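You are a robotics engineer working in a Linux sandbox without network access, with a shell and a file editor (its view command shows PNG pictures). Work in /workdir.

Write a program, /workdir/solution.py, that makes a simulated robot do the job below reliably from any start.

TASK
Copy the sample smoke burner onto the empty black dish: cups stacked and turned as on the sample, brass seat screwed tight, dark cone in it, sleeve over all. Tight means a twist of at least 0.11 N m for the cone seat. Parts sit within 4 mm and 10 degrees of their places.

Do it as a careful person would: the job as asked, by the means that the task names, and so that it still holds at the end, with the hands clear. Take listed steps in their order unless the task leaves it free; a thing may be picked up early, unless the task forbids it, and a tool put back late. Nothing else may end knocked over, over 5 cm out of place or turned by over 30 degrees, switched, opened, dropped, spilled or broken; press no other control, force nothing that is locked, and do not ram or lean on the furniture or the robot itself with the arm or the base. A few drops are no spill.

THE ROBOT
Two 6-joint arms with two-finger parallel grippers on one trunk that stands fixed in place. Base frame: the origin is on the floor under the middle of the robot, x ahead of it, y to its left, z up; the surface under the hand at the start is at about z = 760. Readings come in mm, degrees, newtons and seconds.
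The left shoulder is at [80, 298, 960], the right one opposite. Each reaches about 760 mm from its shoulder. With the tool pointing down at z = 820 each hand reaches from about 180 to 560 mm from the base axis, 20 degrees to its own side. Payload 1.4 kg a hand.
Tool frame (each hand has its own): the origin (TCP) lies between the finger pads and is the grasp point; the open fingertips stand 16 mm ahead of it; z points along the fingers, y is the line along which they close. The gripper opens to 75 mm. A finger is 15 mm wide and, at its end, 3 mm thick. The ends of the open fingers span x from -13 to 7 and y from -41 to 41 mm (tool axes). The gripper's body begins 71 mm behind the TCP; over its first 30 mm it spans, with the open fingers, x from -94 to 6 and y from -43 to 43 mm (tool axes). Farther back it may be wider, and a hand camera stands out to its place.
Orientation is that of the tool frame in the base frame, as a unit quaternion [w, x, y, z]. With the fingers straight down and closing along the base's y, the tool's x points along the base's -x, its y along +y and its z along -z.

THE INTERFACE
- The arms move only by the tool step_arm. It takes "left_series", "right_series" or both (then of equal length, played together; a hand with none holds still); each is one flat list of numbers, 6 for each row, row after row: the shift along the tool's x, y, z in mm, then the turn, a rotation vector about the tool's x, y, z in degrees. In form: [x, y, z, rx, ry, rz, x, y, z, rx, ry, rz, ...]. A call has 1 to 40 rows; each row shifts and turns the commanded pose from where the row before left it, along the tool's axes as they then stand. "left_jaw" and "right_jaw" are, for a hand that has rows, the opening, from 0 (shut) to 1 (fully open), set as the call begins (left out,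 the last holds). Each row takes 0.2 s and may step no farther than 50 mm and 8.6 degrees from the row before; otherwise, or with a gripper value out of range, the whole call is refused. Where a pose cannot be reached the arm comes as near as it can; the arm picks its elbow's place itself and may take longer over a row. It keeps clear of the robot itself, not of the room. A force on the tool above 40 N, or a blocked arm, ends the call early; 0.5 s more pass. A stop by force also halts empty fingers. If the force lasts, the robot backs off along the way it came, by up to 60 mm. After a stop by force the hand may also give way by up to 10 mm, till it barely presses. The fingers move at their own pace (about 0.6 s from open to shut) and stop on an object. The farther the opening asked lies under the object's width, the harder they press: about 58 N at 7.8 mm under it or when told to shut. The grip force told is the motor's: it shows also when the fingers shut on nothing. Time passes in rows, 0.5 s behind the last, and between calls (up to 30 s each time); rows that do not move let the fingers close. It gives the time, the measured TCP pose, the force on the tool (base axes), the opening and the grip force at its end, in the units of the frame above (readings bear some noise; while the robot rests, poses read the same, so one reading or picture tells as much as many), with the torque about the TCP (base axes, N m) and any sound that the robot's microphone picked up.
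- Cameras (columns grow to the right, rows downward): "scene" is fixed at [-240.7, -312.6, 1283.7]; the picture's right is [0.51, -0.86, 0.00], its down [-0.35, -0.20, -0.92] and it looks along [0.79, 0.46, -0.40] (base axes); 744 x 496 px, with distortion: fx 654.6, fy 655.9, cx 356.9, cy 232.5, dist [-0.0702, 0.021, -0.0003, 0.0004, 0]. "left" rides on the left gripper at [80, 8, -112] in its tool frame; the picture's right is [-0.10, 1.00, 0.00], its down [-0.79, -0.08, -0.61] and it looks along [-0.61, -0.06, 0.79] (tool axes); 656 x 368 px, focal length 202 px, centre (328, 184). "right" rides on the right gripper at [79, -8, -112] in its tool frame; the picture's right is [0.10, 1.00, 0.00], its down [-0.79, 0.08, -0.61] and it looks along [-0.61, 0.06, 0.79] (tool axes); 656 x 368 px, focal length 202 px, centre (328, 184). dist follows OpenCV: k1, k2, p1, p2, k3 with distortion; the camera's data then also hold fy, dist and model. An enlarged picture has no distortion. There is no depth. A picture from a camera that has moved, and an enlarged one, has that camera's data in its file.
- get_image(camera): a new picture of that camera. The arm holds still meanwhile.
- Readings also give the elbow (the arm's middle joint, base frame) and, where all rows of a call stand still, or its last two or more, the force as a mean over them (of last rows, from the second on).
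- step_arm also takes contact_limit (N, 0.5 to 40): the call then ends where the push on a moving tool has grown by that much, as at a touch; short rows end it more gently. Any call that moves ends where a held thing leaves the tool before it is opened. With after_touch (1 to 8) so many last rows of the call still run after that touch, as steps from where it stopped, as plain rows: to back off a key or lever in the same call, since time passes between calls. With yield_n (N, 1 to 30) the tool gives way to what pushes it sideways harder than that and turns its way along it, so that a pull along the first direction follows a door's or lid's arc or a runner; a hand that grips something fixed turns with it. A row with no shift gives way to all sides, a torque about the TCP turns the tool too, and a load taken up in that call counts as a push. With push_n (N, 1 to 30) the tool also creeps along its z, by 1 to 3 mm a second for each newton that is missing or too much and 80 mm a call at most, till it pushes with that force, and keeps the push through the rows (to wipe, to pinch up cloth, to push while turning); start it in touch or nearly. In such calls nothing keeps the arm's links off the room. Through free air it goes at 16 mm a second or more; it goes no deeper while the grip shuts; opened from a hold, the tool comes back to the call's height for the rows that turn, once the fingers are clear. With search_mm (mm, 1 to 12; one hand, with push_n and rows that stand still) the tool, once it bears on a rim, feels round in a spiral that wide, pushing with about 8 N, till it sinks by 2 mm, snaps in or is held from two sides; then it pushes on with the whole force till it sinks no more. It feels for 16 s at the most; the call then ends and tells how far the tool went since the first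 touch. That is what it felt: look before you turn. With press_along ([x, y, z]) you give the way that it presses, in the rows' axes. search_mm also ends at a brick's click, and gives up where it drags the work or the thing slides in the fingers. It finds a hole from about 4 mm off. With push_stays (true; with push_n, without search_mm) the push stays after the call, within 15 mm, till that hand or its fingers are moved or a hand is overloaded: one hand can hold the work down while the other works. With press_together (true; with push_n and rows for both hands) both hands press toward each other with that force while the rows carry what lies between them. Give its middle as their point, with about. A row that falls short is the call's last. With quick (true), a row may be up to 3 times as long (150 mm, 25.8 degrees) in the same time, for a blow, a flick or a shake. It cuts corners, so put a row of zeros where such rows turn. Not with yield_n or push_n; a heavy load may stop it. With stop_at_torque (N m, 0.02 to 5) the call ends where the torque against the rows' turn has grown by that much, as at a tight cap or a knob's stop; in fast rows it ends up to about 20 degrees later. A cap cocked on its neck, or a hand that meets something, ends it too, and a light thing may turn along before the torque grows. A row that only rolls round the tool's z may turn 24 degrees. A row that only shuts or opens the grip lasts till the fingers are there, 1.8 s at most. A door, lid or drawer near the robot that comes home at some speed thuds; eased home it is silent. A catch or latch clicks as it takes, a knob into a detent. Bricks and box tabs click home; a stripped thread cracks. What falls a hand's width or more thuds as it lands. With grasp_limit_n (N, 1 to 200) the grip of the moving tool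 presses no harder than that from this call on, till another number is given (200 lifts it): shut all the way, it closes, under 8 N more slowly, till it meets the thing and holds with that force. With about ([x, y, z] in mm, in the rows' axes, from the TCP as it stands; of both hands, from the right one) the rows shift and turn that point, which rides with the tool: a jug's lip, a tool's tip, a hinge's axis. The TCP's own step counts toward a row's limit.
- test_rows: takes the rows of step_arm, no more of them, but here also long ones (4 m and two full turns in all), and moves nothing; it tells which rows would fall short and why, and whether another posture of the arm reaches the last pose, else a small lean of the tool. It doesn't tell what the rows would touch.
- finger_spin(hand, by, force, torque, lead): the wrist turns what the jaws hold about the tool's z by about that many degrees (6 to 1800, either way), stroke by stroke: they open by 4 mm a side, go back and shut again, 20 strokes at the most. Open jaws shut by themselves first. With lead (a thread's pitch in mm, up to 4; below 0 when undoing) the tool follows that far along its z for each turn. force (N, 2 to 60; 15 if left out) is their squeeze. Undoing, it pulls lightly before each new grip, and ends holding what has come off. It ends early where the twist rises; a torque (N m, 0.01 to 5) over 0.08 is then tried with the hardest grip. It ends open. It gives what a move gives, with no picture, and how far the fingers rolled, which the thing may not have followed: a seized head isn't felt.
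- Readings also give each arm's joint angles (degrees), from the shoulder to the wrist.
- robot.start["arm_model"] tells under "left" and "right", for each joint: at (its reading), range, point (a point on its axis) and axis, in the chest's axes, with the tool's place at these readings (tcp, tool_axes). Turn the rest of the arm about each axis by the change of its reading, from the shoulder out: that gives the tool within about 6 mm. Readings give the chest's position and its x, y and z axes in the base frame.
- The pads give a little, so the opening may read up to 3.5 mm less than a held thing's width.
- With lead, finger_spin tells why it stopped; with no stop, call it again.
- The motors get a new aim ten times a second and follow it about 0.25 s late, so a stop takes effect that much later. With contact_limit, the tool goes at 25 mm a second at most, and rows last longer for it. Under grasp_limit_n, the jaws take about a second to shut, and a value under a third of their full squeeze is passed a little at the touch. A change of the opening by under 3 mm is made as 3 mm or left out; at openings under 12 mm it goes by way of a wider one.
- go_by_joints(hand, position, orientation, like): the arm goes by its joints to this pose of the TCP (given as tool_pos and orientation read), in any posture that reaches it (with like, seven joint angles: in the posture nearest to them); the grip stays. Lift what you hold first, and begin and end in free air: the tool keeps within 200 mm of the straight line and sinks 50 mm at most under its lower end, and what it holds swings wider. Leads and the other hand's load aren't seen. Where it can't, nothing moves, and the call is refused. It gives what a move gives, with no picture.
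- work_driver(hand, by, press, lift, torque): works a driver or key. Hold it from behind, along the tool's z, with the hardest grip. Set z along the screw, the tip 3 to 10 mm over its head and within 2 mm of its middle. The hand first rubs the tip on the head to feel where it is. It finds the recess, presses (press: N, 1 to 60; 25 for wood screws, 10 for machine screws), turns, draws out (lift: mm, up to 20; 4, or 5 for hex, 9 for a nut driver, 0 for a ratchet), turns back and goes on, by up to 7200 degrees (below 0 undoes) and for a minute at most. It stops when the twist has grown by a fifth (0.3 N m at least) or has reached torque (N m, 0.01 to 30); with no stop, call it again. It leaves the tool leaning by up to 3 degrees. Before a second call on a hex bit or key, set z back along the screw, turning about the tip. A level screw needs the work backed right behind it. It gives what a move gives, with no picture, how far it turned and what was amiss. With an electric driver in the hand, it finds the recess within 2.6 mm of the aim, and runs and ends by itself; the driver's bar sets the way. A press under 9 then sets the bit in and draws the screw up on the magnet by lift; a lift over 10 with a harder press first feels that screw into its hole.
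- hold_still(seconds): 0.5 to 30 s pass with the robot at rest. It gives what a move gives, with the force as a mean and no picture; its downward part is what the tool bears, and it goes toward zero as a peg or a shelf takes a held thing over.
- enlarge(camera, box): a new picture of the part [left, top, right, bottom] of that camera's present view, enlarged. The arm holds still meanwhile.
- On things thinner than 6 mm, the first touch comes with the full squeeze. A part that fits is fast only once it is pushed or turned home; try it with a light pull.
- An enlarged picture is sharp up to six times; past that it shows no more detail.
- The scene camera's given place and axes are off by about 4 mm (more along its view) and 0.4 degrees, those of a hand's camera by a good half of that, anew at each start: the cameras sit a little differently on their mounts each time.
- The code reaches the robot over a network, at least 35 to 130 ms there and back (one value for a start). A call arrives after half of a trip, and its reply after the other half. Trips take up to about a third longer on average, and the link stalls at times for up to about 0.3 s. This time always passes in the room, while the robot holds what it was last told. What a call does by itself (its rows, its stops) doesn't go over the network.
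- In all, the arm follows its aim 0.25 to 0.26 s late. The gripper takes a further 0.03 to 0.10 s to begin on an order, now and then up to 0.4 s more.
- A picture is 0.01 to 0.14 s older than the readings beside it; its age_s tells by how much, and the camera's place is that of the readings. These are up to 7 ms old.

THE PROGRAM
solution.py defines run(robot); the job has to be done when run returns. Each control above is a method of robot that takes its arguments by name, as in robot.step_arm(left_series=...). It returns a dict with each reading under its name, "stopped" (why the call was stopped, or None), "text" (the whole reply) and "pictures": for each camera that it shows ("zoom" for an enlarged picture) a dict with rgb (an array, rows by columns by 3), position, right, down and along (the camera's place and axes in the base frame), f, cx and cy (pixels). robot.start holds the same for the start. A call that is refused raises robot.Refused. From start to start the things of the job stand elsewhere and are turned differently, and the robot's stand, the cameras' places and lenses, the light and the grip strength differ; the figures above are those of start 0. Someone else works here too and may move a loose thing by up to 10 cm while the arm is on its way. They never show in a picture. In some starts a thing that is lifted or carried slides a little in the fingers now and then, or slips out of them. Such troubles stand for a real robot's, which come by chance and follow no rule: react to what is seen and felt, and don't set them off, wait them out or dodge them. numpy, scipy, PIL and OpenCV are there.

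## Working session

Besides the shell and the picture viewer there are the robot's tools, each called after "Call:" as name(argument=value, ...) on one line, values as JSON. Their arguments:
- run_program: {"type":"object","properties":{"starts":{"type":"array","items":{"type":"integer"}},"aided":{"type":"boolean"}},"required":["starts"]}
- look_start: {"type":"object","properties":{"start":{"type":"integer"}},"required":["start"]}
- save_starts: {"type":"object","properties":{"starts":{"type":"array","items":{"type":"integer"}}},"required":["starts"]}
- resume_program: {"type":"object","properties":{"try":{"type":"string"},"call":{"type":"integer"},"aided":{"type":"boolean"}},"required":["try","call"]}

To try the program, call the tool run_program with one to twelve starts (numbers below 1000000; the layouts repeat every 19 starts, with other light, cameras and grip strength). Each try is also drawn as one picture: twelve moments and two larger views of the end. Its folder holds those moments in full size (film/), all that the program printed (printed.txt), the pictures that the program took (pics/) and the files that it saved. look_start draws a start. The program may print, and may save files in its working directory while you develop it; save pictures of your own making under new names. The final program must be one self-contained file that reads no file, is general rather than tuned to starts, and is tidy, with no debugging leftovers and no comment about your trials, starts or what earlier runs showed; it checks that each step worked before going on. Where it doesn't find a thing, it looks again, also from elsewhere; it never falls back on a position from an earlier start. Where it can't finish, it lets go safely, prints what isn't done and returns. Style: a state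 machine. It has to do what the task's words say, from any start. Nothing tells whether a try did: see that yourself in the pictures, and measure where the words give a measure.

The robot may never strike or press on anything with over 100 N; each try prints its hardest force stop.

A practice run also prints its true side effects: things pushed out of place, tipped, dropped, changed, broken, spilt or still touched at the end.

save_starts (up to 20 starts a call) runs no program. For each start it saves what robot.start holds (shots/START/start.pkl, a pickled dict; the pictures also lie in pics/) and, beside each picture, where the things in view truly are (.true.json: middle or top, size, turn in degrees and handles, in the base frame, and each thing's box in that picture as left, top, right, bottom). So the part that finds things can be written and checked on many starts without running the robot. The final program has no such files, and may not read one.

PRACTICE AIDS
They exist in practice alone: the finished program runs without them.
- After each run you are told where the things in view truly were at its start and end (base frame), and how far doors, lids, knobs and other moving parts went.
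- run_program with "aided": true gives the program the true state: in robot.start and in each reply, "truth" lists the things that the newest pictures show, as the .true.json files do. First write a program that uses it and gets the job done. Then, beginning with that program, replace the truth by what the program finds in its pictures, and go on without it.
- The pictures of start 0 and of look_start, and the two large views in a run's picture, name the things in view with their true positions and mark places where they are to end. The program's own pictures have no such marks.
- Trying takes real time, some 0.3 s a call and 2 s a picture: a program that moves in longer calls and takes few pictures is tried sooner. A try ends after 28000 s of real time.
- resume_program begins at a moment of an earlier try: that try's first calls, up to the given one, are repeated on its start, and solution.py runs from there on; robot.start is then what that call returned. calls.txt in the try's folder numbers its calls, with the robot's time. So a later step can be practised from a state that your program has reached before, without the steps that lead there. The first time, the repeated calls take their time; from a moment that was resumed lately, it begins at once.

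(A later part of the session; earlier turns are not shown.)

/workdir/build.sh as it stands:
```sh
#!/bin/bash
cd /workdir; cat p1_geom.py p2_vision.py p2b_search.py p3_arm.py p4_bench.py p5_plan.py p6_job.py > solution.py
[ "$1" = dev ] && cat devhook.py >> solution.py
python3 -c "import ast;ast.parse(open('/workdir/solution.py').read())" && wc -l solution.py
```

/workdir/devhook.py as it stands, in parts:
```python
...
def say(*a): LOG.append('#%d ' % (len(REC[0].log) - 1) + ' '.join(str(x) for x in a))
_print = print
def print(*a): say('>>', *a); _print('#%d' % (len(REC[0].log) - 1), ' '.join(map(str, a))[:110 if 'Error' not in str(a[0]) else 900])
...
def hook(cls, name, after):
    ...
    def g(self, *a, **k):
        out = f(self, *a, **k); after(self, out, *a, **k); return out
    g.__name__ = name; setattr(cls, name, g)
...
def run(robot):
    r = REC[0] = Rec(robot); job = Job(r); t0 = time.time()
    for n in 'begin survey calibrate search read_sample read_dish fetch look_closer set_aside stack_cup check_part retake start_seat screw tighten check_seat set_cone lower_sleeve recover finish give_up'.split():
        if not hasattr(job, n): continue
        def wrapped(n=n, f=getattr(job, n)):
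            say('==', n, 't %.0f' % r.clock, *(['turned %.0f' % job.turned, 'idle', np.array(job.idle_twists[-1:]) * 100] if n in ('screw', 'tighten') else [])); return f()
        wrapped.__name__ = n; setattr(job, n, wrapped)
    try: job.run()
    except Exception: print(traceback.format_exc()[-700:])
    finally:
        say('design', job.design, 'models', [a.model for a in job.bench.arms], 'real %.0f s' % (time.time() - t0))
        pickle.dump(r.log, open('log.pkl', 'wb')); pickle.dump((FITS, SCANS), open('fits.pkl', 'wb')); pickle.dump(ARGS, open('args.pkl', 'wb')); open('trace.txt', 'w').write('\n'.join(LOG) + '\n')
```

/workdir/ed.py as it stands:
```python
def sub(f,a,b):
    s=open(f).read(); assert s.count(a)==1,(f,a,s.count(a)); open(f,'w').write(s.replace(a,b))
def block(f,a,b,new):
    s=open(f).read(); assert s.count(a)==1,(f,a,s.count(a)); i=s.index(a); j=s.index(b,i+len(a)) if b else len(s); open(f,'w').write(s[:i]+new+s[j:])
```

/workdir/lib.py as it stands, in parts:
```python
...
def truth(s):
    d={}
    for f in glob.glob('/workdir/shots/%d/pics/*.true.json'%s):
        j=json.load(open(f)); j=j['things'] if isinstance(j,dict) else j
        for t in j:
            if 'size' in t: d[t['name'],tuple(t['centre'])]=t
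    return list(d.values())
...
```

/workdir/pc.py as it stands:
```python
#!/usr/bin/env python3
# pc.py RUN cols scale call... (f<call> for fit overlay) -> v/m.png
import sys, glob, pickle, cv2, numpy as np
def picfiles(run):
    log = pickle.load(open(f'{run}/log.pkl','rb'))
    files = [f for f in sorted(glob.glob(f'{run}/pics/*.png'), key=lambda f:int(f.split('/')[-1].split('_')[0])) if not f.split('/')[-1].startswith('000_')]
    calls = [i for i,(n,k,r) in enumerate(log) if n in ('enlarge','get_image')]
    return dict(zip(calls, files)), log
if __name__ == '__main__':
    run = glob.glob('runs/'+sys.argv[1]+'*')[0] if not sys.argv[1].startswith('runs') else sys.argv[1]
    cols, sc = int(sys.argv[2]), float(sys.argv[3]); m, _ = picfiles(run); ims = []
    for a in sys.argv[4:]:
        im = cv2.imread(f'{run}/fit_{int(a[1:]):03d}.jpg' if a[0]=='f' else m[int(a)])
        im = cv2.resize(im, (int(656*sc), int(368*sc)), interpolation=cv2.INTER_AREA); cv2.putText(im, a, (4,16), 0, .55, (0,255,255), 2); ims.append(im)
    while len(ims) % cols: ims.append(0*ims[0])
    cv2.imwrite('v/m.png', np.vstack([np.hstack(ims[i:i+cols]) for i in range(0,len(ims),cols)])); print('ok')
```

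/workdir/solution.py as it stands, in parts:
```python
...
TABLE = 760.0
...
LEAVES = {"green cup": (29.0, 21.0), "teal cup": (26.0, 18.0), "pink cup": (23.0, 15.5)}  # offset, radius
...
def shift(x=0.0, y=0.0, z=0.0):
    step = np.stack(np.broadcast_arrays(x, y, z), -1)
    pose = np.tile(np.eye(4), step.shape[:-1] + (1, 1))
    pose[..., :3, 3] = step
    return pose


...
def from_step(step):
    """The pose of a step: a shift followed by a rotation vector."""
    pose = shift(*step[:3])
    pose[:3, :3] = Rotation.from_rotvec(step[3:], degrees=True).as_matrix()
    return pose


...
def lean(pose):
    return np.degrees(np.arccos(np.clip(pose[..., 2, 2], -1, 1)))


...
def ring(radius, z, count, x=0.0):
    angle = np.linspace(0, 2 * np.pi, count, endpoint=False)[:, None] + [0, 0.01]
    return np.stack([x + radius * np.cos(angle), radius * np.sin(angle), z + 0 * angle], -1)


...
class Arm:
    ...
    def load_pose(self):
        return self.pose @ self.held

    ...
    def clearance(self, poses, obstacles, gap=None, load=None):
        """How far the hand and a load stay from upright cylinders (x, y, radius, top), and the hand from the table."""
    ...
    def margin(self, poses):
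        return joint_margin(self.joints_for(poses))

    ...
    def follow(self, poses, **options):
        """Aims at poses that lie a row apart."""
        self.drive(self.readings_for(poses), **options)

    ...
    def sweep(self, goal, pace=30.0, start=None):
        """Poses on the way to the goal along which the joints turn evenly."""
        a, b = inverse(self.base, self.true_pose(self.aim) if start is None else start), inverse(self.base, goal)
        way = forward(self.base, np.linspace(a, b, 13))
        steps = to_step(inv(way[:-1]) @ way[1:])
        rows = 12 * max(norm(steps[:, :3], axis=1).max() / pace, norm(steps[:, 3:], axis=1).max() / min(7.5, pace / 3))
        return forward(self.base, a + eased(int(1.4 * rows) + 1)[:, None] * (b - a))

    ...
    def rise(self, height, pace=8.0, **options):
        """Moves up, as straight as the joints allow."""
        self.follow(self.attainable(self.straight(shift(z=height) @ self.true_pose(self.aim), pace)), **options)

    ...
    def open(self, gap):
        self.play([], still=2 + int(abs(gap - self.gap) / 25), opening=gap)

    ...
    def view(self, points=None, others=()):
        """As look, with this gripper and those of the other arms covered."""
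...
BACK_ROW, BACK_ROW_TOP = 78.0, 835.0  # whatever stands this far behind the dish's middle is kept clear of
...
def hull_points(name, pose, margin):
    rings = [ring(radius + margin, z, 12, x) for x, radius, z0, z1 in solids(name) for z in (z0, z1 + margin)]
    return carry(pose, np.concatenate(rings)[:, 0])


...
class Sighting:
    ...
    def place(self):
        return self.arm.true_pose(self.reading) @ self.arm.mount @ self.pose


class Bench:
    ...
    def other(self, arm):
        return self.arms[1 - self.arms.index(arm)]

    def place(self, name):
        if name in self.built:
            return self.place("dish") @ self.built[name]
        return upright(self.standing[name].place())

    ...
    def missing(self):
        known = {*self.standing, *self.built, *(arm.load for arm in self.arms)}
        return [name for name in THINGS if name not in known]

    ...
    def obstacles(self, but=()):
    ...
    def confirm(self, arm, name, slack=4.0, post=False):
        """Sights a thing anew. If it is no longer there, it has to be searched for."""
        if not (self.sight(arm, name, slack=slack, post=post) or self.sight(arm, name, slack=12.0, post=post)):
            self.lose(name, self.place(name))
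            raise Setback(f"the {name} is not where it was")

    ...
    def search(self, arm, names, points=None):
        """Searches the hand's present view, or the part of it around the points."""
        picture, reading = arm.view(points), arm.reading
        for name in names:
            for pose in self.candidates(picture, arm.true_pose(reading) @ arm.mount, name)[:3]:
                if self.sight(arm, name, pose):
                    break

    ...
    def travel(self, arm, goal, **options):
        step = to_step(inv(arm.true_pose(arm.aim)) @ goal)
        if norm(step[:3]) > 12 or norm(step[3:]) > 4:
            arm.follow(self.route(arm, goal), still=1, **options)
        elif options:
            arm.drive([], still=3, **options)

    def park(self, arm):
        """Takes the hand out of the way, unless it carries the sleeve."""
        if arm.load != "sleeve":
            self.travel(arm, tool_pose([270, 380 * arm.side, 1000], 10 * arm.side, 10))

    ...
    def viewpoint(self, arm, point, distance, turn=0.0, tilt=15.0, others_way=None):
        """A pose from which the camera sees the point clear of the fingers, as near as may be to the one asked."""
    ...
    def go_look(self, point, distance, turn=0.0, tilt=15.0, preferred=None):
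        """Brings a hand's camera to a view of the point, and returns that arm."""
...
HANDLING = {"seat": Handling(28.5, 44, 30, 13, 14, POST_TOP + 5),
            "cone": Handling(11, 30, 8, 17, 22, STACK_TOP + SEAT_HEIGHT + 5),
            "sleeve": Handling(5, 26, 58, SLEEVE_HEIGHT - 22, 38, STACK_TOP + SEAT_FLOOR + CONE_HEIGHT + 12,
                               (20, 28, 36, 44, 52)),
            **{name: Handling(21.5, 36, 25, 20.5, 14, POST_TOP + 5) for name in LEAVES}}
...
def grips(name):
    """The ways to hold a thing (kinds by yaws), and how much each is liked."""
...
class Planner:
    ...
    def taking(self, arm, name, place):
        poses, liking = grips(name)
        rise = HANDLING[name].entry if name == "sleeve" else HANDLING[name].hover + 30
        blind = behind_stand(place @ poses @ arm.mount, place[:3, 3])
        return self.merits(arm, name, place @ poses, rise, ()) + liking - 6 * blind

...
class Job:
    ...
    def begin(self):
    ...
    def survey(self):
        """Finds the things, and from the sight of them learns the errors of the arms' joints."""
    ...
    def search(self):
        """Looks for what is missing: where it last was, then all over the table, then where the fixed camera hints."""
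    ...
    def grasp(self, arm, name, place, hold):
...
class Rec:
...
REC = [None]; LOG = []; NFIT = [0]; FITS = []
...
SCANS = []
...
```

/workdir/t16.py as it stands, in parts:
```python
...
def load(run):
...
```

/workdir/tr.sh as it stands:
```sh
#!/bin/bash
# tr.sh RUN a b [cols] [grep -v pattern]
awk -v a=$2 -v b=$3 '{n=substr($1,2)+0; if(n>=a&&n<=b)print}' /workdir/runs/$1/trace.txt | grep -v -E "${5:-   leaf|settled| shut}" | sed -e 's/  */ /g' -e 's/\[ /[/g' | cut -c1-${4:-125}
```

```bash
cd /workdir && python3 - <<'E'
from ed import *
sub('devhook.py',"after(self, out, *a, **k); return out","after(self, out, *a); return out")
sub('devhook.py',"except Exception: print(traceback.format_exc()[-700:])","except Exception: say(traceback.format_exc()); _print(traceback.format_exc()[-150:])")
E
./build.sh dev; for s in 4 9 18 19 20 21 22 24 25 26; do echo $s $(grep -E "lower|>>" runs/018_start$s/trace.txt | grep -v -E "File|lower_on|arm.lower" | cut -c1-60 | head -4 | tr '\n' ' '); done
```

```text
2128 solution.py
4 #114 lower -1.8 [501.9 -1.9 839.8] down 1.5 #122 >> ray(job.idle_twists[-1:]) NOTES.md build.sh cal.pkl devbase.py devhook.py devmove.py dv.py e1.py e2.py e3.py e3base.py e4.py e4base.py e5.py e6.py e7.py ed.py fitdev.py kin.py lib.py mont.py p1_geom.py p2_vision.py p2b_search.py p3_arm.py p4_bench.py p5_plan.py p6_job.py pc.py pf.py pics res.py runs shots solution.py start0 t0.py t1.py t10.py t11.py t12.py t13.py t13b.py t14.py t15.py t16.py t17.py t18.py t19.py t2.py t20.py t21.py t22.py t23.py t24.py t3.py t4.py t5.py t6.py t7.py t8.py t9.py tr.sh v 100] if n in ('screw', '
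9 #126 lower -3.1 [381.6 114.2 838.6] down 1.1 #133 >> ray(job.idle_twists[-1:]) NOTES.md build.sh cal.pkl devbase.py devhook.py devmove.py dv.py e1.py e2.py e3.py e3base.py e4.py e4base.py e5.py e6.py e7.py ed.py fitdev.py kin.py lib.py mont.py p1_geom.py p2_vision.py p2b_search.py p3_arm.py p4_bench.py p5_plan.py p6_job.py pc.py pf.py pics res.py runs shots solution.py start0 t0.py t1.py t10.py t11.py t12.py t13.py t13b.py t14.py t15.py t16.py t17.py t18.py t19.py t2.py t20.py t21.py t22.py t23.py t24.py t3.py t4.py t5.py t6.py t7.py t8.py t9.py tr.sh v 100] if n in ('screw', '
18 #120 lower -3.0 [434.8 84.8 838.6] down 1.3 #127 >> ray(job.idle_twists[-1:]) NOTES.md build.sh cal.pkl devbase.py devhook.py devmove.py dv.py e1.py e2.py e3.py e3base.py e4.py e4base.py e5.py e6.py e7.py ed.py fitdev.py kin.py lib.py mont.py p1_geom.py p2_vision.py p2b_search.py p3_arm.py p4_bench.py p5_plan.py p6_job.py pc.py pf.py pics res.py runs shots solution.py start0 t0.py t1.py t10.py t11.py t12.py t13.py t13b.py t14.py t15.py t16.py t17.py t18.py t19.py t2.py t20.py t21.py t22.py t23.py t24.py t3.py t4.py t5.py t6.py t7.py t8.py t9.py tr.sh v 100] if n in ('screw', '
19 #108 lower -3.3 [484.4 88.9 838.4] down 0.5 #115 >> ray(job.idle_twists[-1:]) NOTES.md build.sh cal.pkl devbase.py devhook.py devmove.py dv.py e1.py e2.py e3.py e3base.py e4.py e4base.py e5.py e6.py e7.py ed.py fitdev.py kin.py lib.py mont.py p1_geom.py p2_vision.py p2b_search.py p3_arm.py p4_bench.py p5_plan.py p6_job.py pc.py pf.py pics res.py runs shots solution.py start0 t0.py t1.py t10.py t11.py t12.py t13.py t13b.py t14.py t15.py t16.py t17.py t18.py t19.py t2.py t20.py t21.py t22.py t23.py t24.py t3.py t4.py t5.py t6.py t7.py t8.py t9.py tr.sh v 100] if n in ('screw', '
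20 #98 lower 0.9 [399.1 -20.3 759.9] down 2.7 #132 lower -2.9 [529.0 48.4 838.7] down -0.6 #140 >> ray(job.idle_twists[-1:]) NOTES.md build.sh cal.pkl devbase.py devhook.py devmove.py dv.py e1.py e2.py e3.py e3base.py e4.py e4base.py e5.py e6.py e7.py ed.py fitdev.py kin.py lib.py mont.py p1_geom.py p2_vision.py p2b_search.py p3_arm.py p4_bench.py p5_plan.py p6_job.py pc.py pf.py pics res.py runs shots solution.py start0 t0.py t1.py t10.py t11.py t12.py t13.py t13b.py t14.py t15.py t16.py t17.py t18.py t19.py t2.py t20.py t21.py t22.py t23.py t24.py t3.py t4.py t5.py t6.py t7.py t8.py t9.py tr.sh v 100] if n in ('screw', '
21 #125 lower -2.4 [439.8 -64.3 839.3] down 1.0 #132 >> ray(job.idle_twists[-1:]) NOTES.md build.sh cal.pkl devbase.py devhook.py devmove.py dv.py e1.py e2.py e3.py e3base.py e4.py e4base.py e5.py e6.py e7.py ed.py fitdev.py kin.py lib.py mont.py p1_geom.py p2_vision.py p2b_search.py p3_arm.py p4_bench.py p5_plan.py p6_job.py pc.py pf.py pics res.py runs shots solution.py start0 t0.py t1.py t10.py t11.py t12.py t13.py t13b.py t14.py t15.py t16.py t17.py t18.py t19.py t2.py t20.py t21.py t22.py t23.py t24.py t3.py t4.py t5.py t6.py t7.py t8.py t9.py tr.sh v 100] if n in ('screw', '
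22 #118 lower -3.1 [493.4 -21.8 838.9] down 0.0 #126 >> ray(job.idle_twists[-1:]) NOTES.md build.sh cal.pkl devbase.py devhook.py devmove.py dv.py e1.py e2.py e3.py e3base.py e4.py e4base.py e5.py e6.py e7.py ed.py fitdev.py kin.py lib.py mont.py p1_geom.py p2_vision.py p2b_search.py p3_arm.py p4_bench.py p5_plan.py p6_job.py pc.py pf.py pics res.py runs shots solution.py start0 t0.py t1.py t10.py t11.py t12.py t13.py t13b.py t14.py t15.py t16.py t17.py t18.py t19.py t2.py t20.py t21.py t22.py t23.py t24.py t3.py t4.py t5.py t6.py t7.py t8.py t9.py tr.sh v 100] if n in ('screw', '
24 #116 lower -5.3 [ 540.9 -117.2 836.2] down -0.6 #124 >> ray(job.idle_twists[-1:]) NOTES.md build.sh cal.pkl devbase.py devhook.py devmove.py dv.py e1.py e2.py e3.py e3base.py e4.py e4base.py e5.py e6.py e7.py ed.py fitdev.py kin.py lib.py mont.py p1_geom.py p2_vision.py p2b_search.py p3_arm.py p4_bench.py p5_plan.py p6_job.py pc.py pf.py pics res.py runs shots solution.py start0 t0.py t1.py t10.py t11.py t12.py t13.py t13b.py t14.py t15.py t16.py t17.py t18.py t19.py t2.py t20.py t21.py t22.py t23.py t24.py t3.py t4.py t5.py t6.py t7.py t8.py t9.py tr.sh v 100] if n in ('screw', '
25 #126 lower -3.5 [429.0 -78.9 838.2] down 2.2 #133 >> ray(job.idle_twists[-1:]) NOTES.md build.sh cal.pkl devbase.py devhook.py devmove.py dv.py e1.py e2.py e3.py e3base.py e4.py e4base.py e5.py e6.py e7.py ed.py fitdev.py kin.py lib.py mont.py p1_geom.py p2_vision.py p2b_search.py p3_arm.py p4_bench.py p5_plan.py p6_job.py pc.py pf.py pics res.py runs shots solution.py start0 t0.py t1.py t10.py t11.py t12.py t13.py t13b.py t14.py t15.py t16.py t17.py t18.py t19.py t2.py t20.py t21.py t22.py t23.py t24.py t3.py t4.py t5.py t6.py t7.py t8.py t9.py tr.sh v 100] if n in ('screw', '
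26 #116 lower -3.4 [435.3 -42.6 838.3] down 1.2 #123 >> ray(job.idle_twists[-1:]) NOTES.md build.sh cal.pkl devbase.py devhook.py devmove.py dv.py e1.py e2.py e3.py e3base.py e4.py e4base.py e5.py e6.py e7.py ed.py fitdev.py kin.py lib.py mont.py p1_geom.py p2_vision.py p2b_search.py p3_arm.py p4_bench.py p5_plan.py p6_job.py pc.py pf.py pics res.py runs shots solution.py start0 t0.py t1.py t10.py t11.py t12.py t13.py t13b.py t14.py t15.py t16.py t17.py t18.py t19.py t2.py t20.py t21.py t22.py t23.py t24.py t3.py t4.py t5.py t6.py t7.py t8.py t9.py tr.sh v 100] if n in ('screw', '
```

Call:
run_program(starts=[4])

```text
start 4: the program ran to its end; ended at 1005 s after 703 calls; force stops 0; side effects: none; picture: runs/019_start4/film.png
truly, at the start (base frame, mm): burner dish middle [500.0, -2.0, 809.0], turned -90.0 degrees; large leaf cup middle [383.0, -143.0, 772.0], turned -47.0 degrees; medium leaf cup middle [365.0, 167.0, 772.0], turned 12.0 degrees; small leaf cup middle [383.0, 31.0, 772.0], turned -39.0 degrees; backflow cone middle [362.0, 91.0, 776.0], turned -145.0 degrees; wind sleeve middle [503.0, -186.0, 830.0], turned 88.0 degrees; cone seat middle [381.0, -37.0, 769.0], turned -105.0 degrees; sample burner middle [508.0, 170.0, 846.0], turned -89.0 degrees
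truly, at the end (base frame, mm): burner dish middle [510.0, -4.0, 809.0], turned -91.0 degrees; large leaf cup middle [510.0, -24.0, 790.0], turned -91.0 degrees; medium leaf cup middle [494.0, -4.0, 814.0], turned 179.0 degrees; small leaf cup middle [511.0, 9.0, 838.0], turned 88.0 degrees; backflow cone middle [510.0, -4.0, 880.0], turned -148.0 degrees; wind sleeve middle [512.0, -4.0, 838.0], turned 106.0 degrees; cone seat middle [510.0, -4.0, 859.0], turned -101.0 degrees; sample burner middle [508.0, 170.0, 846.0], turned -89.0 degrees; incense cone middle [629.0, -256.0, 783.0], turned -150.0 degrees; incense cone middle [630.0, -237.0, 783.0], turned -110.0 degrees
truly, parts that move: ink pad lid turns from 0 (shut) to 170 (open) degrees: -0 at the start, -0 to -0 on the way, -0 at the end
#597 twist on the seat (N m): 0.09 0.13 0.12 0.16 0.15 0.24 0.20
#703 the burner is built
```

```bash
cd /workdir && cat > e8.py <<'E'


def run(robot):
    r = REC[0] = Rec(robot); job = Job(r); bench = job.bench
    rng = np.random.default_rng(int(abs(robot.start['left_tool_pos'][0] * 10 + robot.start['right_tool_pos'][1] * 1000)))
    VIEWS = []
    try:
        job.begin(); job.survey()
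        if bench.missing(): job.search()
        x, y = bench.place("dish")[:2, 3]
        bench.back_row = [(x + BACK_ROW + 1000, y - 40, 1000, BACK_ROW_TOP)]
        for name in rng.permutation([*LEAVES, "seat", "cone"]):
            name = str(name)
            try:
                h = HANDLING[name]; place = bench.place(name)
                merits = np.array([job.planner.taking(arm, name, place) for arm in bench.arms])
                hand, *index = np.unravel_index(merits.argmax(), merits.shape)
                arm, hold = bench.arms[hand], grips(name)[0][tuple(index)]
                bench.park(bench.other(arm))
                bench.travel(arm, shift(z=h.hover + 30) @ place @ hold, opening=h.opening + 6)
                bench.confirm(arm, name)
                job.grasp(arm, name, bench.place(name), hold)
                arm.rise(90)
                p = arm.load_pose[:3, 3]
                mode = rng.integers(3)
                if mode:
                    for k in range(300):
                        R = from_step(np.r_[0, 0, 0, rng.normal(size=3) * 50])
                        goal = shift(*p) @ R @ shift(*-p) @ arm.pose
                        way = arm.sweep(goal)
                        if lean(goal @ arm.held) > (55, 90)[mode - 1] * (1 - k / 600) and arm.margin(way).min() > 3 and arm.clearance(way, bench.obstacles(), 60).min() > 8:
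                            arm.follow(way, still=2); break
                say('drop', name, 'lean %.0f' % lean(arm.load_pose), arm.load_pose[:3, 3])
                if name in LEAVES:
                    eye = bench.other(arm); pose = bench.viewpoint(eye, arm.load_pose[:3, 3], 220, 0, 40)
                    if pose is not None:
                        bench.travel(eye, pose); eye.view(hull_points(name, arm.load_pose, 8)); say('heldview', name)
                        VIEWS.append((len(r.log) - 1, name, eye.hand, eye.camera, eye.gap, arm.load_pose))
                arm.open(50); arm.load = None; arm.rise(40)
                point = np.r_[p[:2], TABLE + 10]
                for turn, tilt, far in ((0, 5, 300), (35, 20, 220), (-35, 10, 220)):
                    eye = bench.go_look(point, far, turn, tilt, arm)
                    if far == 300:
                        eye.view(); truth = [t for t in r.log[-1][2].get('truth', []) if t['name'] == NAMES[name]]
                        VIEWS.append((len(r.log) - 1, name, eye.hand, eye.camera, eye.gap, None))
                        if truth: point = np.array(truth[0]['centre'], float); say('truth', {k: v for k, v in truth[0].items() if k != 'box'})
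                    eye.view(point + np.concatenate([ring(110 if far == 300 else 45, z, 12)[:, 0] for z in (-10, 20)]))
                    VIEWS.append((len(r.log) - 1, name, eye.hand, eye.camera, eye.gap, None))
            except (Setback, robot.Refused) as e:
                say('setback', name, e)
                for arm in bench.arms:
                    if arm.load: arm.open(50); arm.load = None
    except Exception: say(traceback.format_exc()); _print(traceback.format_exc()[-150:])
    finally:
        pickle.dump(r.log, open('log.pkl', 'wb')); pickle.dump((FITS, SCANS), open('fits.pkl', 'wb')); pickle.dump(VIEWS, open('views.pkl', 'wb')); open('trace.txt', 'w').write('\n'.join(LOG) + '\n')
NAMES = {'green cup': 'large leaf cup', 'teal cup': 'medium leaf cup', 'pink cup': 'small leaf cup', 'seat': 'cone seat', 'cone': 'backflow cone'}
E
./build.sh dev; cat e8.py >> solution.py
```

```text
2128 solution.py
```

Call:
run_program(starts=[20], aided=true)

```text
start 20: the program ran to its end; ended at 277 s after 165 calls; force stops 0; side effects: none; picture: runs/020_start20/film.png
truly, at the start (base frame, mm): burner dish middle [528.0, 47.0, 809.0], turned -89.0 degrees; large leaf cup middle [408.0, -172.0, 772.0], turned 129.0 degrees; medium leaf cup middle [386.0, 264.0, 772.0], turned 92.0 degrees; small leaf cup middle [440.0, 164.0, 772.0], turned 68.0 degrees; backflow cone middle [417.0, 99.0, 776.0], turned -29.0 degrees; wind sleeve middle [544.0, -126.0, 830.0], turned 98.0 degrees; cone seat middle [413.0, -86.0, 769.0], turned 23.0 degrees; sample burner middle [571.0, 218.0, 846.0], turned -86.0 degrees
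truly, at the end (base frame, mm): burner dish middle [528.0, 47.0, 809.0], turned -89.0 degrees; large leaf cup middle [405.0, -173.0, 772.0], turned 129.0 degrees; medium leaf cup middle [388.0, 275.0, 772.0], turned 102.0 degrees; small leaf cup middle [440.0, 168.0, 774.0], turned -4.0 degrees; backflow cone middle [415.0, 99.0, 776.0], turned -28.0 degrees; wind sleeve middle [544.0, -126.0, 830.0], turned 98.0 degrees; cone seat middle [410.0, -86.0, 769.0], turned 24.0 degrees; sample burner middle [571.0, 218.0, 846.0], turned -86.0 degrees; ink pad lid middle [766.0, 235.0, 778.0], turned to -0.0 degrees (shut 0.0, open 170.0); ink pad middle [766.0, 235.0, 768.0], turned 90.0 degrees; broken cone middle [699.0, 9.0, 781.0], turned 140.0 degrees; reject bowl middle [705.0, 0.0, 794.0], turned 90.0 degrees
truly, parts that move: ink pad lid turns from 0 (shut) to 170 (open) degrees: -0 at the start, -0 to -0 on the way, -0 at the end
```

```bash
cd /workdir && grep -E "drop|truth|setback|heldview|!!" runs/020_start20/trace.txt | cut -c1-260; cat > pv.py <<'E'
#!/usr/bin/env python3
# pv.py RUN cols scale crop [call ...] : views of the drop experiment
import sys,cv2,pickle,numpy as np
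from pc import picfiles
run='runs/'+sys.argv[1]; cols,sc,crop=int(sys.argv[2]),float(sys.argv[3]),int(sys.argv[4]); files,L=picfiles(run)
calls=[int(a) for a in sys.argv[5:]] or [v[0] for v in pickle.load(open(run+'/views.pkl','rb')) if L[v[0]][0]=='enlarge']
ims=[]
for c in calls:
    im=cv2.resize(cv2.imread(files[c]),(656,368))[:,crop:656-crop]; im=cv2.resize(im,None,fx=sc,fy=sc,interpolation=cv2.INTER_AREA); cv2.putText(im,str(c),(4,14),0,.5,(0,255,255),2); ims.append(im)
while len(ims)%cols: ims.append(0*ims[0])
cv2.imwrite('v/m.png',np.vstack([np.hstack(ims[i:i+cols]) for i in range(0,len(ims),cols)])); print('ok')
E
python3 pv.py 020_start20 5 0.7 144
```

```text
#74 drop pink cup lean 59 [431.2 150.4 842.4]
#76 heldview pink cup
#81 truth {'name': 'small leaf cup', 'centre': [440.0, 168.0, 774.0], 'size': [50.0, 32.0, 24.0], 'yaw': -4.0, 'tilt': 90, 'foot_top_z': [753.0, 794.0]}
#97 drop seat lean 0 [412.2 -84.7 844.8]
#98 !! ['heard: thud'] None
#101 truth {'name': 'cone seat', 'centre': [410.0, -86.0, 769.0], 'size': [29.0, 29.0, 19.0], 'yaw': 24.0, 'tilt': 0, 'foot_top_z': [760.0, 779.0]}
#113 drop green cup lean 1 [ 419.7 -187.4  846.6]
#115 heldview green cup
#116 !! ['heard: thud'] None
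#120 truth {'name': 'large leaf cup', 'centre': [405.0, -173.0, 772.0], 'size': [62.0, 44.0, 24.0], 'yaw': 129.0, 'tilt': 0, 'foot_top_z': [760.0, 784.0]}
#133 drop cone lean 0 [415.5 101.1 846.5]
#137 truth {'name': 'backflow cone', 'centre': [415.0, 99.0, 776.0], 'size': [17.0, 17.0, 32.0], 'yaw': -28.0, 'tilt': 0, 'foot_top_z': [760.0, 791.0]}
#151 drop teal cup lean 82 [386.3 249.5 845.2]
#154 heldview teal cup
#160 truth {'name': 'medium leaf cup', 'centre': [388.0, 275.0, 772.0], 'size': [56.0, 38.0, 24.0], 'yaw': 102.0, 'tilt': 0, 'foot_top_z': [760.0, 784.0]}
ok
```

View /workdir/v/m.png

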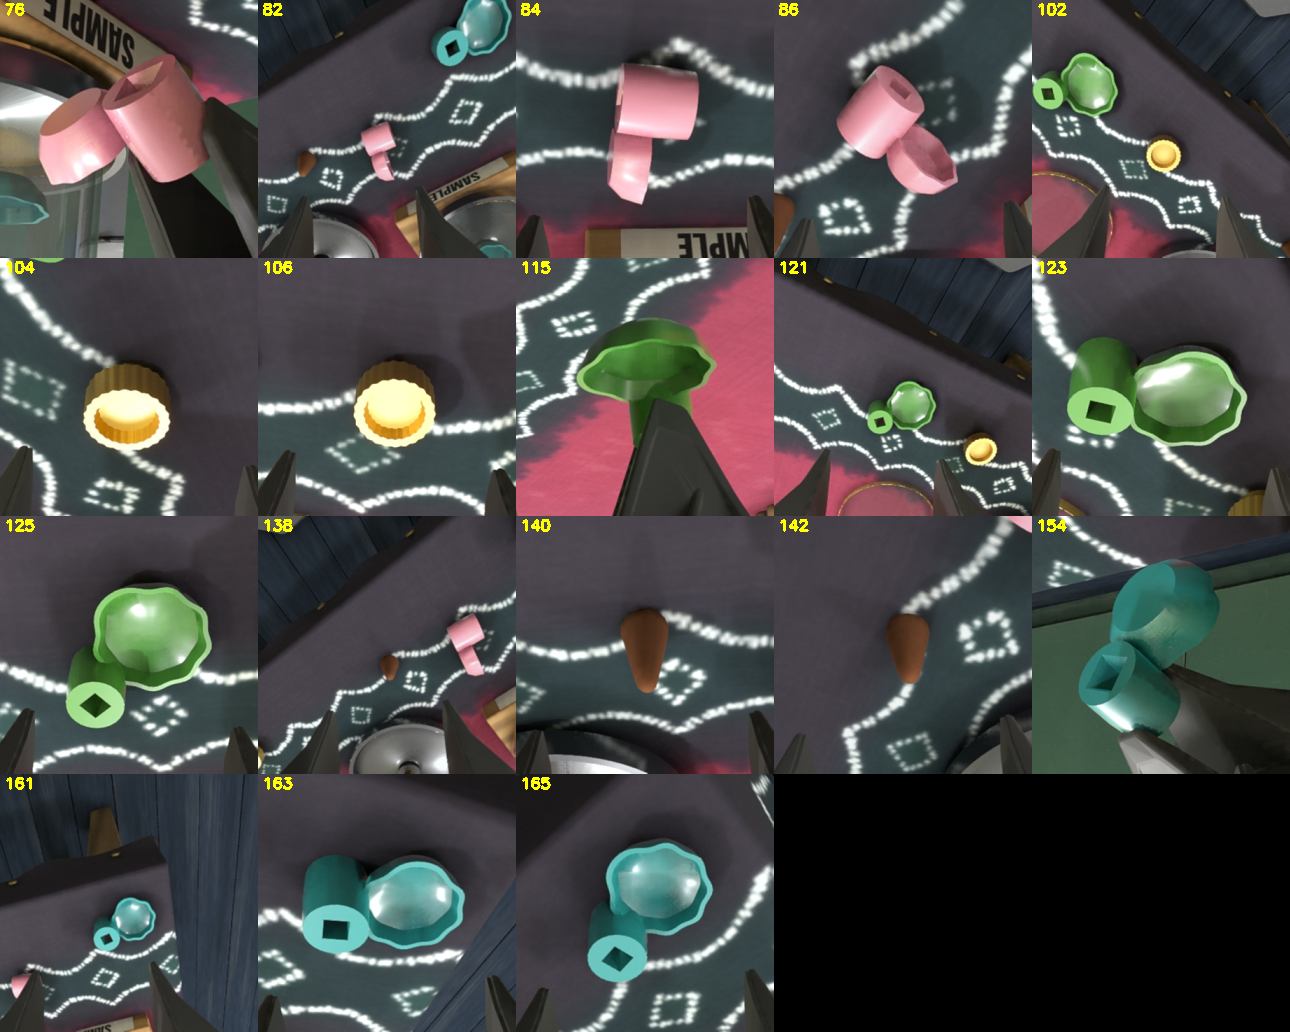

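```bash
cd /workdir && sed -i 's/mode = rng.integers(3)/mode = 1 + rng.integers(2)/; s/(55, 90)\[mode - 1\] \* (1 - k \/ 600)/(85, 150)[mode - 1] * (1 - k \/ 2500)/; s/range(300)/range(1200)/; s/rng.normal(size=3) \* 50/rng.normal(size=3) * 70/' e8.py && python3 - <<'E'
from ed import *
sub('e8.py',"""                        way = arm.sweep(goal)
                        if lean(goal @ arm.held) > (85, 150)[mode - 1] * (1 - k / 2500) and arm.margin(way).min() > 3""","""                        if lean(goal @ arm.held) < (85, 150)[mode - 1] * (1 - k / 2500) or arm.margin(goal) < 3: continue
                        way = arm.sweep(goal)
                        if arm.margin(way).min() > 3""")
sub('e8.py',"arm.rise(90)","arm.rise(100)")
E
./build.sh dev; cat e8.py >> solution.py
```

```text
2128 solution.py
```

Call:
run_program(starts=[19,21,22,24,25,26], aided=true)

```text
start 19: the program ran to its end; ended at 250 s after 154 calls; force stops 0; side effects: none; picture: runs/021_start19/film.png
truly, at the start (base frame, mm): burner dish middle [485.0, 90.0, 809.0], turned -92.0 degrees; large leaf cup middle [371.0, 37.0, 772.0], turned -99.0 degrees; medium leaf cup middle [354.0, 214.0, 772.0], turned 179.0 degrees; small leaf cup middle [359.0, 115.0, 772.0], turned -174.0 degrees; backflow cone middle [357.0, 298.0, 776.0], turned -98.0 degrees; wind sleeve middle [510.0, -60.0, 830.0], turned 90.0 degrees; cone seat middle [369.0, -39.0, 769.0], turned -44.0 degrees; sample burner middle [482.0, 266.0, 846.0], turned -103.0 degrees; incense cone middle [682.0, -383.0, 782.0], turned 30.0 degrees
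truly, at the end (base frame, mm): burner dish middle [485.0, 90.0, 809.0], turned -92.0 degrees; large leaf cup middle [382.0, 72.0, 772.0], turned 118.0 degrees; medium leaf cup middle [360.0, 242.0, 772.0], turned 176.0 degrees; small leaf cup middle [325.0, 177.0, 774.0], turned 26.0 degrees; backflow cone middle [350.0, 323.0, 766.0], turned 17.0 degrees; wind sleeve middle [510.0, -60.0, 830.0], turned 90.0 degrees; cone seat middle [379.0, -47.0, 769.0], turned 134.0 degrees; sample burner middle [482.0, 266.0, 846.0], turned -103.0 degrees; ink pad lid middle [716.0, 285.0, 778.0], turned to -0.0 degrees (shut 0.0, open 170.0); ink pad middle [716.0, 285.0, 768.0], turned 90.0 degrees; reject bowl middle [655.0, 50.0, 794.0], turned 90.0 degrees
truly, parts that move: ink pad lid turns from 0 (shut) to 170 (open) degrees: -0 at the start, -0 to -0 on the way, -0 at the end

start 21: the program ran to its end; ended at 235 s after 160 calls; force stops 0; side effects: none; picture: runs/021_start21/film.png
truly, at the start (base frame, mm): burner dish middle [438.0, -63.0, 809.0], turned -84.0 degrees; large leaf cup middle [352.0, -227.0, 772.0], turned -99.0 degrees; medium leaf cup middle [334.0, 76.0, 772.0], turned 136.0 degrees; small leaf cup middle [355.0, -383.0, 772.0], turned -109.0 degrees; backflow cone middle [400.0, 78.0, 776.0], turned 88.0 degrees; wind sleeve middle [465.0, -307.0, 830.0], turned 95.0 degrees; cone seat middle [475.0, -191.0, 769.0], turned -161.0 degrees; sample burner middle [496.0, 131.0, 846.0], turned -94.0 degrees; incense cone middle [584.0, -248.0, 783.0], turned -30.0 degrees; incense cone middle [582.0, -268.0, 783.0], turned -70.0 degrees; tub lid middle [610.0, -280.0, 817.0], turned 85.0 degrees; incense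 cone middle [580.0, -287.0, 783.0], turned -110.0 degrees; incense cone middle [579.0, -306.0, 783.0], turned -150.0 degrees; reject bowl middle [605.0, -100.0, 794.0], turned 90.0 degrees; broken cone middle [599.0, -91.0, 781.0], turned 140.0 degrees; incense cone middle [603.0, -250.0, 783.0], turned 170.0 degrees
truly, at the end (base frame, mm): burner dish middle [438.0, -63.0, 809.0], turned -84.0 degrees; large leaf cup middle [367.0, -145.0, 769.0], turned 15.0 degrees; medium leaf cup middle [351.0, 61.0, 772.0], turned 142.0 degrees; small leaf cup middle [363.0, -341.0, 772.0], turned -115.0 degrees; backflow cone middle [385.0, 71.0, 766.0], turned -55.0 degrees; wind sleeve middle [465.0, -307.0, 830.0], turned 95.0 degrees; cone seat middle [411.0, -218.0, 772.0], turned -146.0 degrees; sample burner middle [496.0, 131.0, 846.0], turned -94.0 degrees; broken cone middle [599.0, -91.0, 781.0], turned 140.0 degrees; reject bowl middle [605.0, -100.0, 794.0], turned 90.0 degrees; broken cone middle [609.0, -110.0, 779.0], turned 90.0 degrees; ink pad lid middle [666.0, 135.0, 778.0], turned to -0.0 degrees (shut 0.0, open 170.0); ink pad middle [666.0, 135.0, 768.0], turned 90.0 degrees; incense cone middle [579.0, -306.0, 783.0], turned -150.0 degrees; incense cone middle [580.0, -287.0, 783.0], turned -110.0 degrees; tub lid middle [610.0, -280.0, 817.0], turned 85.0 degrees
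truly, parts that move: ink pad lid turns from 0 (shut) to 170 (open) degrees: -0 at the start, -0 to -0 on the way, -0 at the end

start 22: the program ran to its end; ended at 290 s after 171 calls; force stops 0; side effects: none; picture: runs/021_start22/film.png
truly, at the start (base frame, mm): burner dish middle [493.0, -22.0, 809.0], turned -84.0 degrees; large leaf cup middle [377.0, -210.0, 772.0], turned 2.0 degrees; medium leaf cup middle [415.0, 181.0, 772.0], turned -85.0 degrees; small leaf cup middle [371.0, 75.0, 772.0], turned 139.0 degrees; backflow cone middle [384.0, -30.0, 776.0], turned 142.0 degrees; wind sleeve middle [520.0, -244.0, 830.0], turned 0.0 degrees; cone seat middle [380.0, -110.0, 769.0], turned -34.0 degrees; incense cone middle [634.0, -198.0, 783.0], turned -30.0 degrees; incense cone middle [632.0, -218.0, 783.0], turned -70.0 degrees; incense cone middle [630.0, -237.0, 783.0], turned -110.0 degrees; tub lid middle [660.0, -230.0, 817.0], turned 85.0 degrees; incense cone middle [629.0, -256.0, 783.0], turned -150.0 degrees; sample burner middle [527.0, 152.0, 846.0], turned -89.0 degrees; reject bowl middle [655.0, -50.0, 794.0], turned 90.0 degrees; incense cone middle [653.0, -200.0, 783.0], turned 170.0 degrees; broken cone middle [649.0, -41.0, 781.0], turned 140.0 degrees
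truly, at the end (base frame, mm): burner dish middle [493.0, -22.0, 809.0], turned -84.0 degrees; large leaf cup middle [369.0, -241.0, 772.0], turned 79.0 degrees; medium leaf cup middle [406.0, 195.0, 772.0], turned 20.0 degrees; small leaf cup middle [369.0, 128.0, 772.0], turned -7.0 degrees; backflow cone middle [411.0, -46.0, 766.0], turned -153.0 degrees; wind sleeve middle [520.0, -244.0, 830.0], turned 0.0 degrees; cone seat middle [408.0, -168.0, 772.0], turned -7.0 degrees; sample burner middle [527.0, 152.0, 846.0], turned -89.0 degrees; broken cone middle [649.0, -41.0, 781.0], turned 140.0 degrees; reject bowl middle [655.0, -50.0, 794.0], turned 90.0 degrees; broken cone middle [659.0, -60.0, 779.0], turned 90.0 degrees; incense cone middle [634.0, -198.0, 783.0], turned -30.0 degrees; incense cone middle [632.0, -218.0, 783.0], turned -70.0 degrees; incense cone middle [653.0, -200.0, 783.0], turned 170.0 degrees; incense cone middle [630.0, -237.0, 783.0], turned -110.0 degrees; incense cone middle [651.0, -219.0, 783.0], turned 130.0 degrees
truly, parts that move: ink pad lid turns from 0 (shut) to 170 (open) degrees: -0 at the start, -0 to -0 on the way, -0 at the end

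start 24: the program ran to its end; ended at 253 s after 155 calls; force stops 0; side effects: none; picture: runs/021_start24/film.png
truly, at the start (base frame, mm): burner dish middle [540.0, -118.0, 809.0], turned -95.0 degrees; large leaf cup middle [421.0, -186.0, 772.0], turned -178.0 degrees; medium leaf cup middle [416.0, 67.0, 772.0], turned -41.0 degrees; small leaf cup middle [419.0, -95.0, 772.0], turned 168.0 degrees; backflow cone middle [438.0, -21.0, 776.0], turned 143.0 degrees; wind sleeve middle [547.0, -305.0, 830.0], turned 81.0 degrees; cone seat middle [433.0, -265.0, 769.0], turned -153.0 degrees; sample burner middle [555.0, 66.0, 846.0], turned -79.0 degrees
truly, at the end (base frame, mm): burner dish middle [580.0, -80.0, 809.0], turned -95.0 degrees; large leaf cup middle [459.0, -205.0, 772.0], turned 121.0 degrees; medium leaf cup middle [417.0, 67.0, 772.0], turned -39.0 degrees; small leaf cup middle [435.0, -130.0, 774.0], turned -140.0 degrees; backflow cone middle [407.0, -17.0, 766.0], turned -90.0 degrees; wind sleeve middle [547.0, -305.0, 830.0], turned 81.0 degrees; cone seat middle [425.0, -270.0, 769.0], turned 179.0 degrees; sample burner middle [555.0, 66.0, 846.0], turned -79.0 degrees; ink pad lid middle [766.0, 85.0, 778.0], turned to -0.0 degrees (shut 0.0, open 170.0); ink pad middle [766.0, 85.0, 768.0], turned 90.0 degrees; reject bowl middle [705.0, -150.0, 794.0], turned 90.0 degrees
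truly, parts that move: ink pad lid turns from 0 (shut) to 170 (open) degrees: -0 at the start, -0 to -0 on the way, -0 at the end

start 25: the program ran to its end; ended at 206 s after 142 calls; force stops 2, the hardest at 43 N; side effects: smoke sleeve is still touched; picture: runs/021_start25/film.png
truly, at the start (base frame, mm): burner dish middle [428.0, -79.0, 809.0], turned -88.0 degrees; large leaf cup middle [303.0, -76.0, 772.0], turned -114.0 degrees; medium leaf cup middle [294.0, 95.0, 772.0], turned -137.0 degrees; small leaf cup middle [280.0, -169.0, 772.0], turned 78.0 degrees; backflow cone middle [264.0, -2.0, 776.0], turned 80.0 degrees; wind sleeve middle [400.0, -252.0, 830.0], turned -28.0 degrees; cone seat middle [314.0, 2.0, 769.0], turned -116.0 degrees; sample burner middle [418.0, 107.0, 846.0], turned -94.0 degrees; reject bowl middle [605.0, -100.0, 794.0], turned 90.0 degrees; broken cone middle [599.0, -91.0, 781.0], turned 140.0 degrees; broken cone middle [609.0, -110.0, 779.0], turned 90.0 degrees; incense cone middle [584.0, -248.0, 783.0], turned -30.0 degrees; ink pad lid middle [666.0, 135.0, 778.0], turned to -0.0 degrees (shut 0.0, open 170.0); incense cone middle [582.0, -268.0, 783.0], turned -70.0 degrees; ink pad middle [666.0, 135.0, 768.0], turned 90.0 degrees; tub lid middle [610.0, -280.0, 817.0], turned 85.0 degrees
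truly, at the end (base frame, mm): burner dish middle [428.0, -79.0, 809.0], turned -88.0 degrees; large leaf cup middle [303.0, -76.0, 772.0], turned -114.0 degrees; medium leaf cup middle [304.0, 127.0, 772.0], turned -142.0 degrees; small leaf cup middle [275.0, -163.0, 772.0], turned 78.0 degrees; backflow cone middle [263.0, -3.0, 776.0], turned 80.0 degrees; wind sleeve middle [332.0, -120.0, 851.0], turned -29.0 degrees; cone seat middle [295.0, 28.0, 772.0], turned -21.0 degrees; sample burner middle [418.0, 107.0, 846.0], turned -94.0 degrees; broken cone middle [599.0, -91.0, 781.0], turned 140.0 degrees; reject bowl middle [605.0, -100.0, 794.0], turned 90.0 degrees; incense cone middle [584.0, -248.0, 783.0], turned -30.0 degrees; incense cone middle [582.0, -268.0, 783.0], turned -70.0 degrees; incense cone middle [603.0, -250.0, 783.0], turned 170.0 degrees; incense cone middle [580.0, -287.0, 783.0], turned -110.0 degrees; incense cone middle [601.0, -269.0, 783.0], turned 130.0 degrees; incense cone middle [578.0, -306.0, 783.0], turned -150.0 degrees
truly, parts that move: ink pad lid turns from 0 (shut) to 170 (open) degrees: -0 at the start, -0 to -0 on the way, -0 at the end

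start 26: the program ran to its end; ended at 235 s after 153 calls; force stops 0; side effects: none; picture: runs/021_start26/film.png
truly, at the start (base frame, mm): burner dish middle [436.0, -39.0, 809.0], turned -92.0 degrees; large leaf cup middle [321.0, -56.0, 772.0], turned -84.0 degrees; medium leaf cup middle [340.0, 145.0, 772.0], turned -177.0 degrees; small leaf cup middle [316.0, 21.0, 772.0], turned -90.0 degrees; backflow cone middle [266.0, 65.0, 776.0], turned -125.0 degrees; wind sleeve middle [422.0, -214.0, 830.0], turned -58.0 degrees; cone seat middle [329.0, 78.0, 769.0], turned 90.0 degrees; sample burner middle [494.0, 167.0, 846.0], turned -92.0 degrees; incense cone middle [578.0, -256.0, 783.0], turned -150.0 degrees; incense cone middle [632.0, -483.0, 782.0], turned 30.0 degrees; incense cone middle [634.0, -503.0, 778.0], turned -112.0 degrees; incense cone middle [580.0, -237.0, 783.0], turned -110.0 degrees; incense cone middle [598.0, -258.0, 783.0], turned 50.0 degrees; tub lid middle [610.0, -230.0, 817.0], turned 85.0 degrees; incense cone middle [639.0, -523.0, 776.0], turned 80.0 degrees; incense cone middle [650.0, -484.0, 782.0], turned -28.0 degrees
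truly, at the end (base frame, mm): burner dish middle [436.0, -39.0, 809.0], turned -92.0 degrees; large leaf cup middle [318.0, -56.0, 772.0], turned -82.0 degrees; medium leaf cup middle [339.0, 180.0, 772.0], turned 136.0 degrees; small leaf cup middle [312.0, 39.0, 772.0], turned -86.0 degrees; backflow cone middle [263.0, 66.0, 776.0], turned -126.0 degrees; wind sleeve middle [422.0, -214.0, 830.0], turned -58.0 degrees; cone seat middle [329.0, 78.0, 769.0], turned 90.0 degrees; sample burner middle [494.0, 167.0, 846.0], turned -92.0 degrees; broken cone middle [599.0, -41.0, 781.0], turned 140.0 degrees; reject bowl middle [605.0, -50.0, 794.0], turned 90.0 degrees; incense cone middle [584.0, -198.0, 783.0], turned -30.0 degrees; incense cone middle [582.0, -218.0, 783.0], turned -70.0 degrees; incense cone middle [580.0, -237.0, 783.0], turned -110.0 degrees; incense cone middle [603.0, -200.0, 783.0], turned 170.0 degrees; incense cone middle [578.0, -256.0, 783.0], turned -150.0 degrees; incense cone middle [601.0, -219.0, 783.0], turned 130.0 degrees
truly, parts that move: ink pad lid turns from 0 (shut) to 170 (open) degrees: -0 at the start, -0 to -0 on the way, -0 at the end
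```

```bash
cd /workdir && for s in 19 21 22 24 25 26; do grep -E "truth|setback|!! \[\] " runs/021_start$s/trace.txt | grep -v "'tilt': 0," | sed -e "s/'name': //; s/'centre': //; s/'size': \[[^]]*\], //; s/'//g; s/^/$s /" | cut -c1-150; done; ./tr.sh 021_start25 100 142 120 | head -30
```

```text
19 #132 truth {small leaf cup, [325.0, 177.0, 774.0], yaw: 26.0, tilt: 90, foot_top_z: [753.0, 794.0]}
19 #149 truth {backflow cone, [350.0, 323.0, 766.0], yaw: 17.0, tilt: 101, foot_top_z: [751.0, 780.0]}
21 #89 truth {large leaf cup, [367.0, -145.0, 769.0], yaw: 15.0, tilt: 163, foot_top_z: [748.0, 789.0]}
21 #110 truth {cone seat, [411.0, -218.0, 772.0], yaw: -146.0, tilt: 54, foot_top_z: [751.0, 793.0]}
21 #148 truth {backflow cone, [385.0, 71.0, 766.0], yaw: -55.0, tilt: 101, foot_top_z: [754.0, 778.0]}
21 #159 !! [] stopped in row 12 (left hand): the held thing left the tool; the commanded pose is now the measured one
21 #159 setback teal cup the left arm stopped early (stopped in row 12 (left hand): the held thing left the tool; the commanded pose is now the measur
22 #148 truth {cone seat, [408.0, -168.0, 772.0], yaw: -7.0, tilt: 54, foot_top_z: [751.0, 793.0]}
22 #166 truth {backflow cone, [411.0, -46.0, 766.0], yaw: -153.0, tilt: 101, foot_top_z: [751.0, 781.0]}
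24 #80 truth {backflow cone, [407.0, -17.0, 766.0], yaw: -90.0, tilt: 101, foot_top_z: [752.0, 780.0]}
24 #91 !! [] stopped in row 12 (right hand): the held thing left the tool; the commanded pose is now the measured one
24 #91 setback seat the right arm stopped early (stopped in row 12 (right hand): the held thing left the tool; the commanded pose is now the measured 
24 #128 truth {small leaf cup, [435.0, -130.0, 774.0], yaw: -140.0, tilt: 90, foot_top_z: [753.0, 794.0]}
25 #86 truth {cone seat, [295.0, 28.0, 772.0], yaw: -21.0, tilt: 54, foot_top_z: [751.0, 793.0]}
25 #138 !! [] stopped in row 6 (right hand): the force on the tool passed its limit at 42 N (the readings are from after the stop); the commanded pose
25 #138 setback pink cup the right arm stopped early (stopped in row 6 (right hand): the force on the tool passed its limit at 42 N (the readings are 
25 #142 !! [] stopped in row 4 (right hand): the force on the tool passed its limit at 43 N (the readings are from after the stop); the commanded pose
25 #142 setback green cup the right arm stopped early (stopped in row 4 (right hand): the force on the tool passed its limit at 43 N (the readings are
26 #134 setback seat something is in the left hands way
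#100 drop cone lean 0 [264.3 -3.4 857.4]
#101 !! ['heard: thud'] None
#104 truth {'name': 'backflow cone', 'centre': [263.0, -3.0, 776.0], 'size': [17.0, 17.0, 32.0], 'yaw': 80.0, 'tilt': 0,
#112 l teal cup OK sup 0.95 n82 col 0.99 d [-1.2 -1.9 -0.5 -0.7] at [306.1 105.8 759.5] h -137 lean 0.2 
#122 drop teal cup lean 62 [305.3 107.7 856.1]
#124 heldview teal cup
#129 truth {'name': 'medium leaf cup', 'centre': [304.0, 127.0, 772.0], 'size': [56.0, 38.0, 24.0], 'yaw': -142.0, 'tilt
#137 r pink cup OK sup 0.93 n82 col 0.25 d [1.7 -0.2 -0.6 0.2] at [277.3 -180.2 759.4] h 78 lean 0.3 
#138 !! [] stopped in row 6 (right hand): the force on the tool passed its limit at 42 N (the readings are from after th
#138 setback pink cup the right arm stopped early (stopped in row 6 (right hand): the force on the tool passed its limit
#140 r green cup OK sup 0.96 n82 col 1.00 d [-1.6 -1.3 0.1 0.1] at [310.6 -55.9 760.1] h -112 lean 0.1 
#142 !! [] stopped in row 4 (right hand): the force on the tool passed its limit at 43 N (the readings are from after th
#142 setback green cup the right arm stopped early (stopped in row 4 (right hand): the force on the tool passed its limi
```

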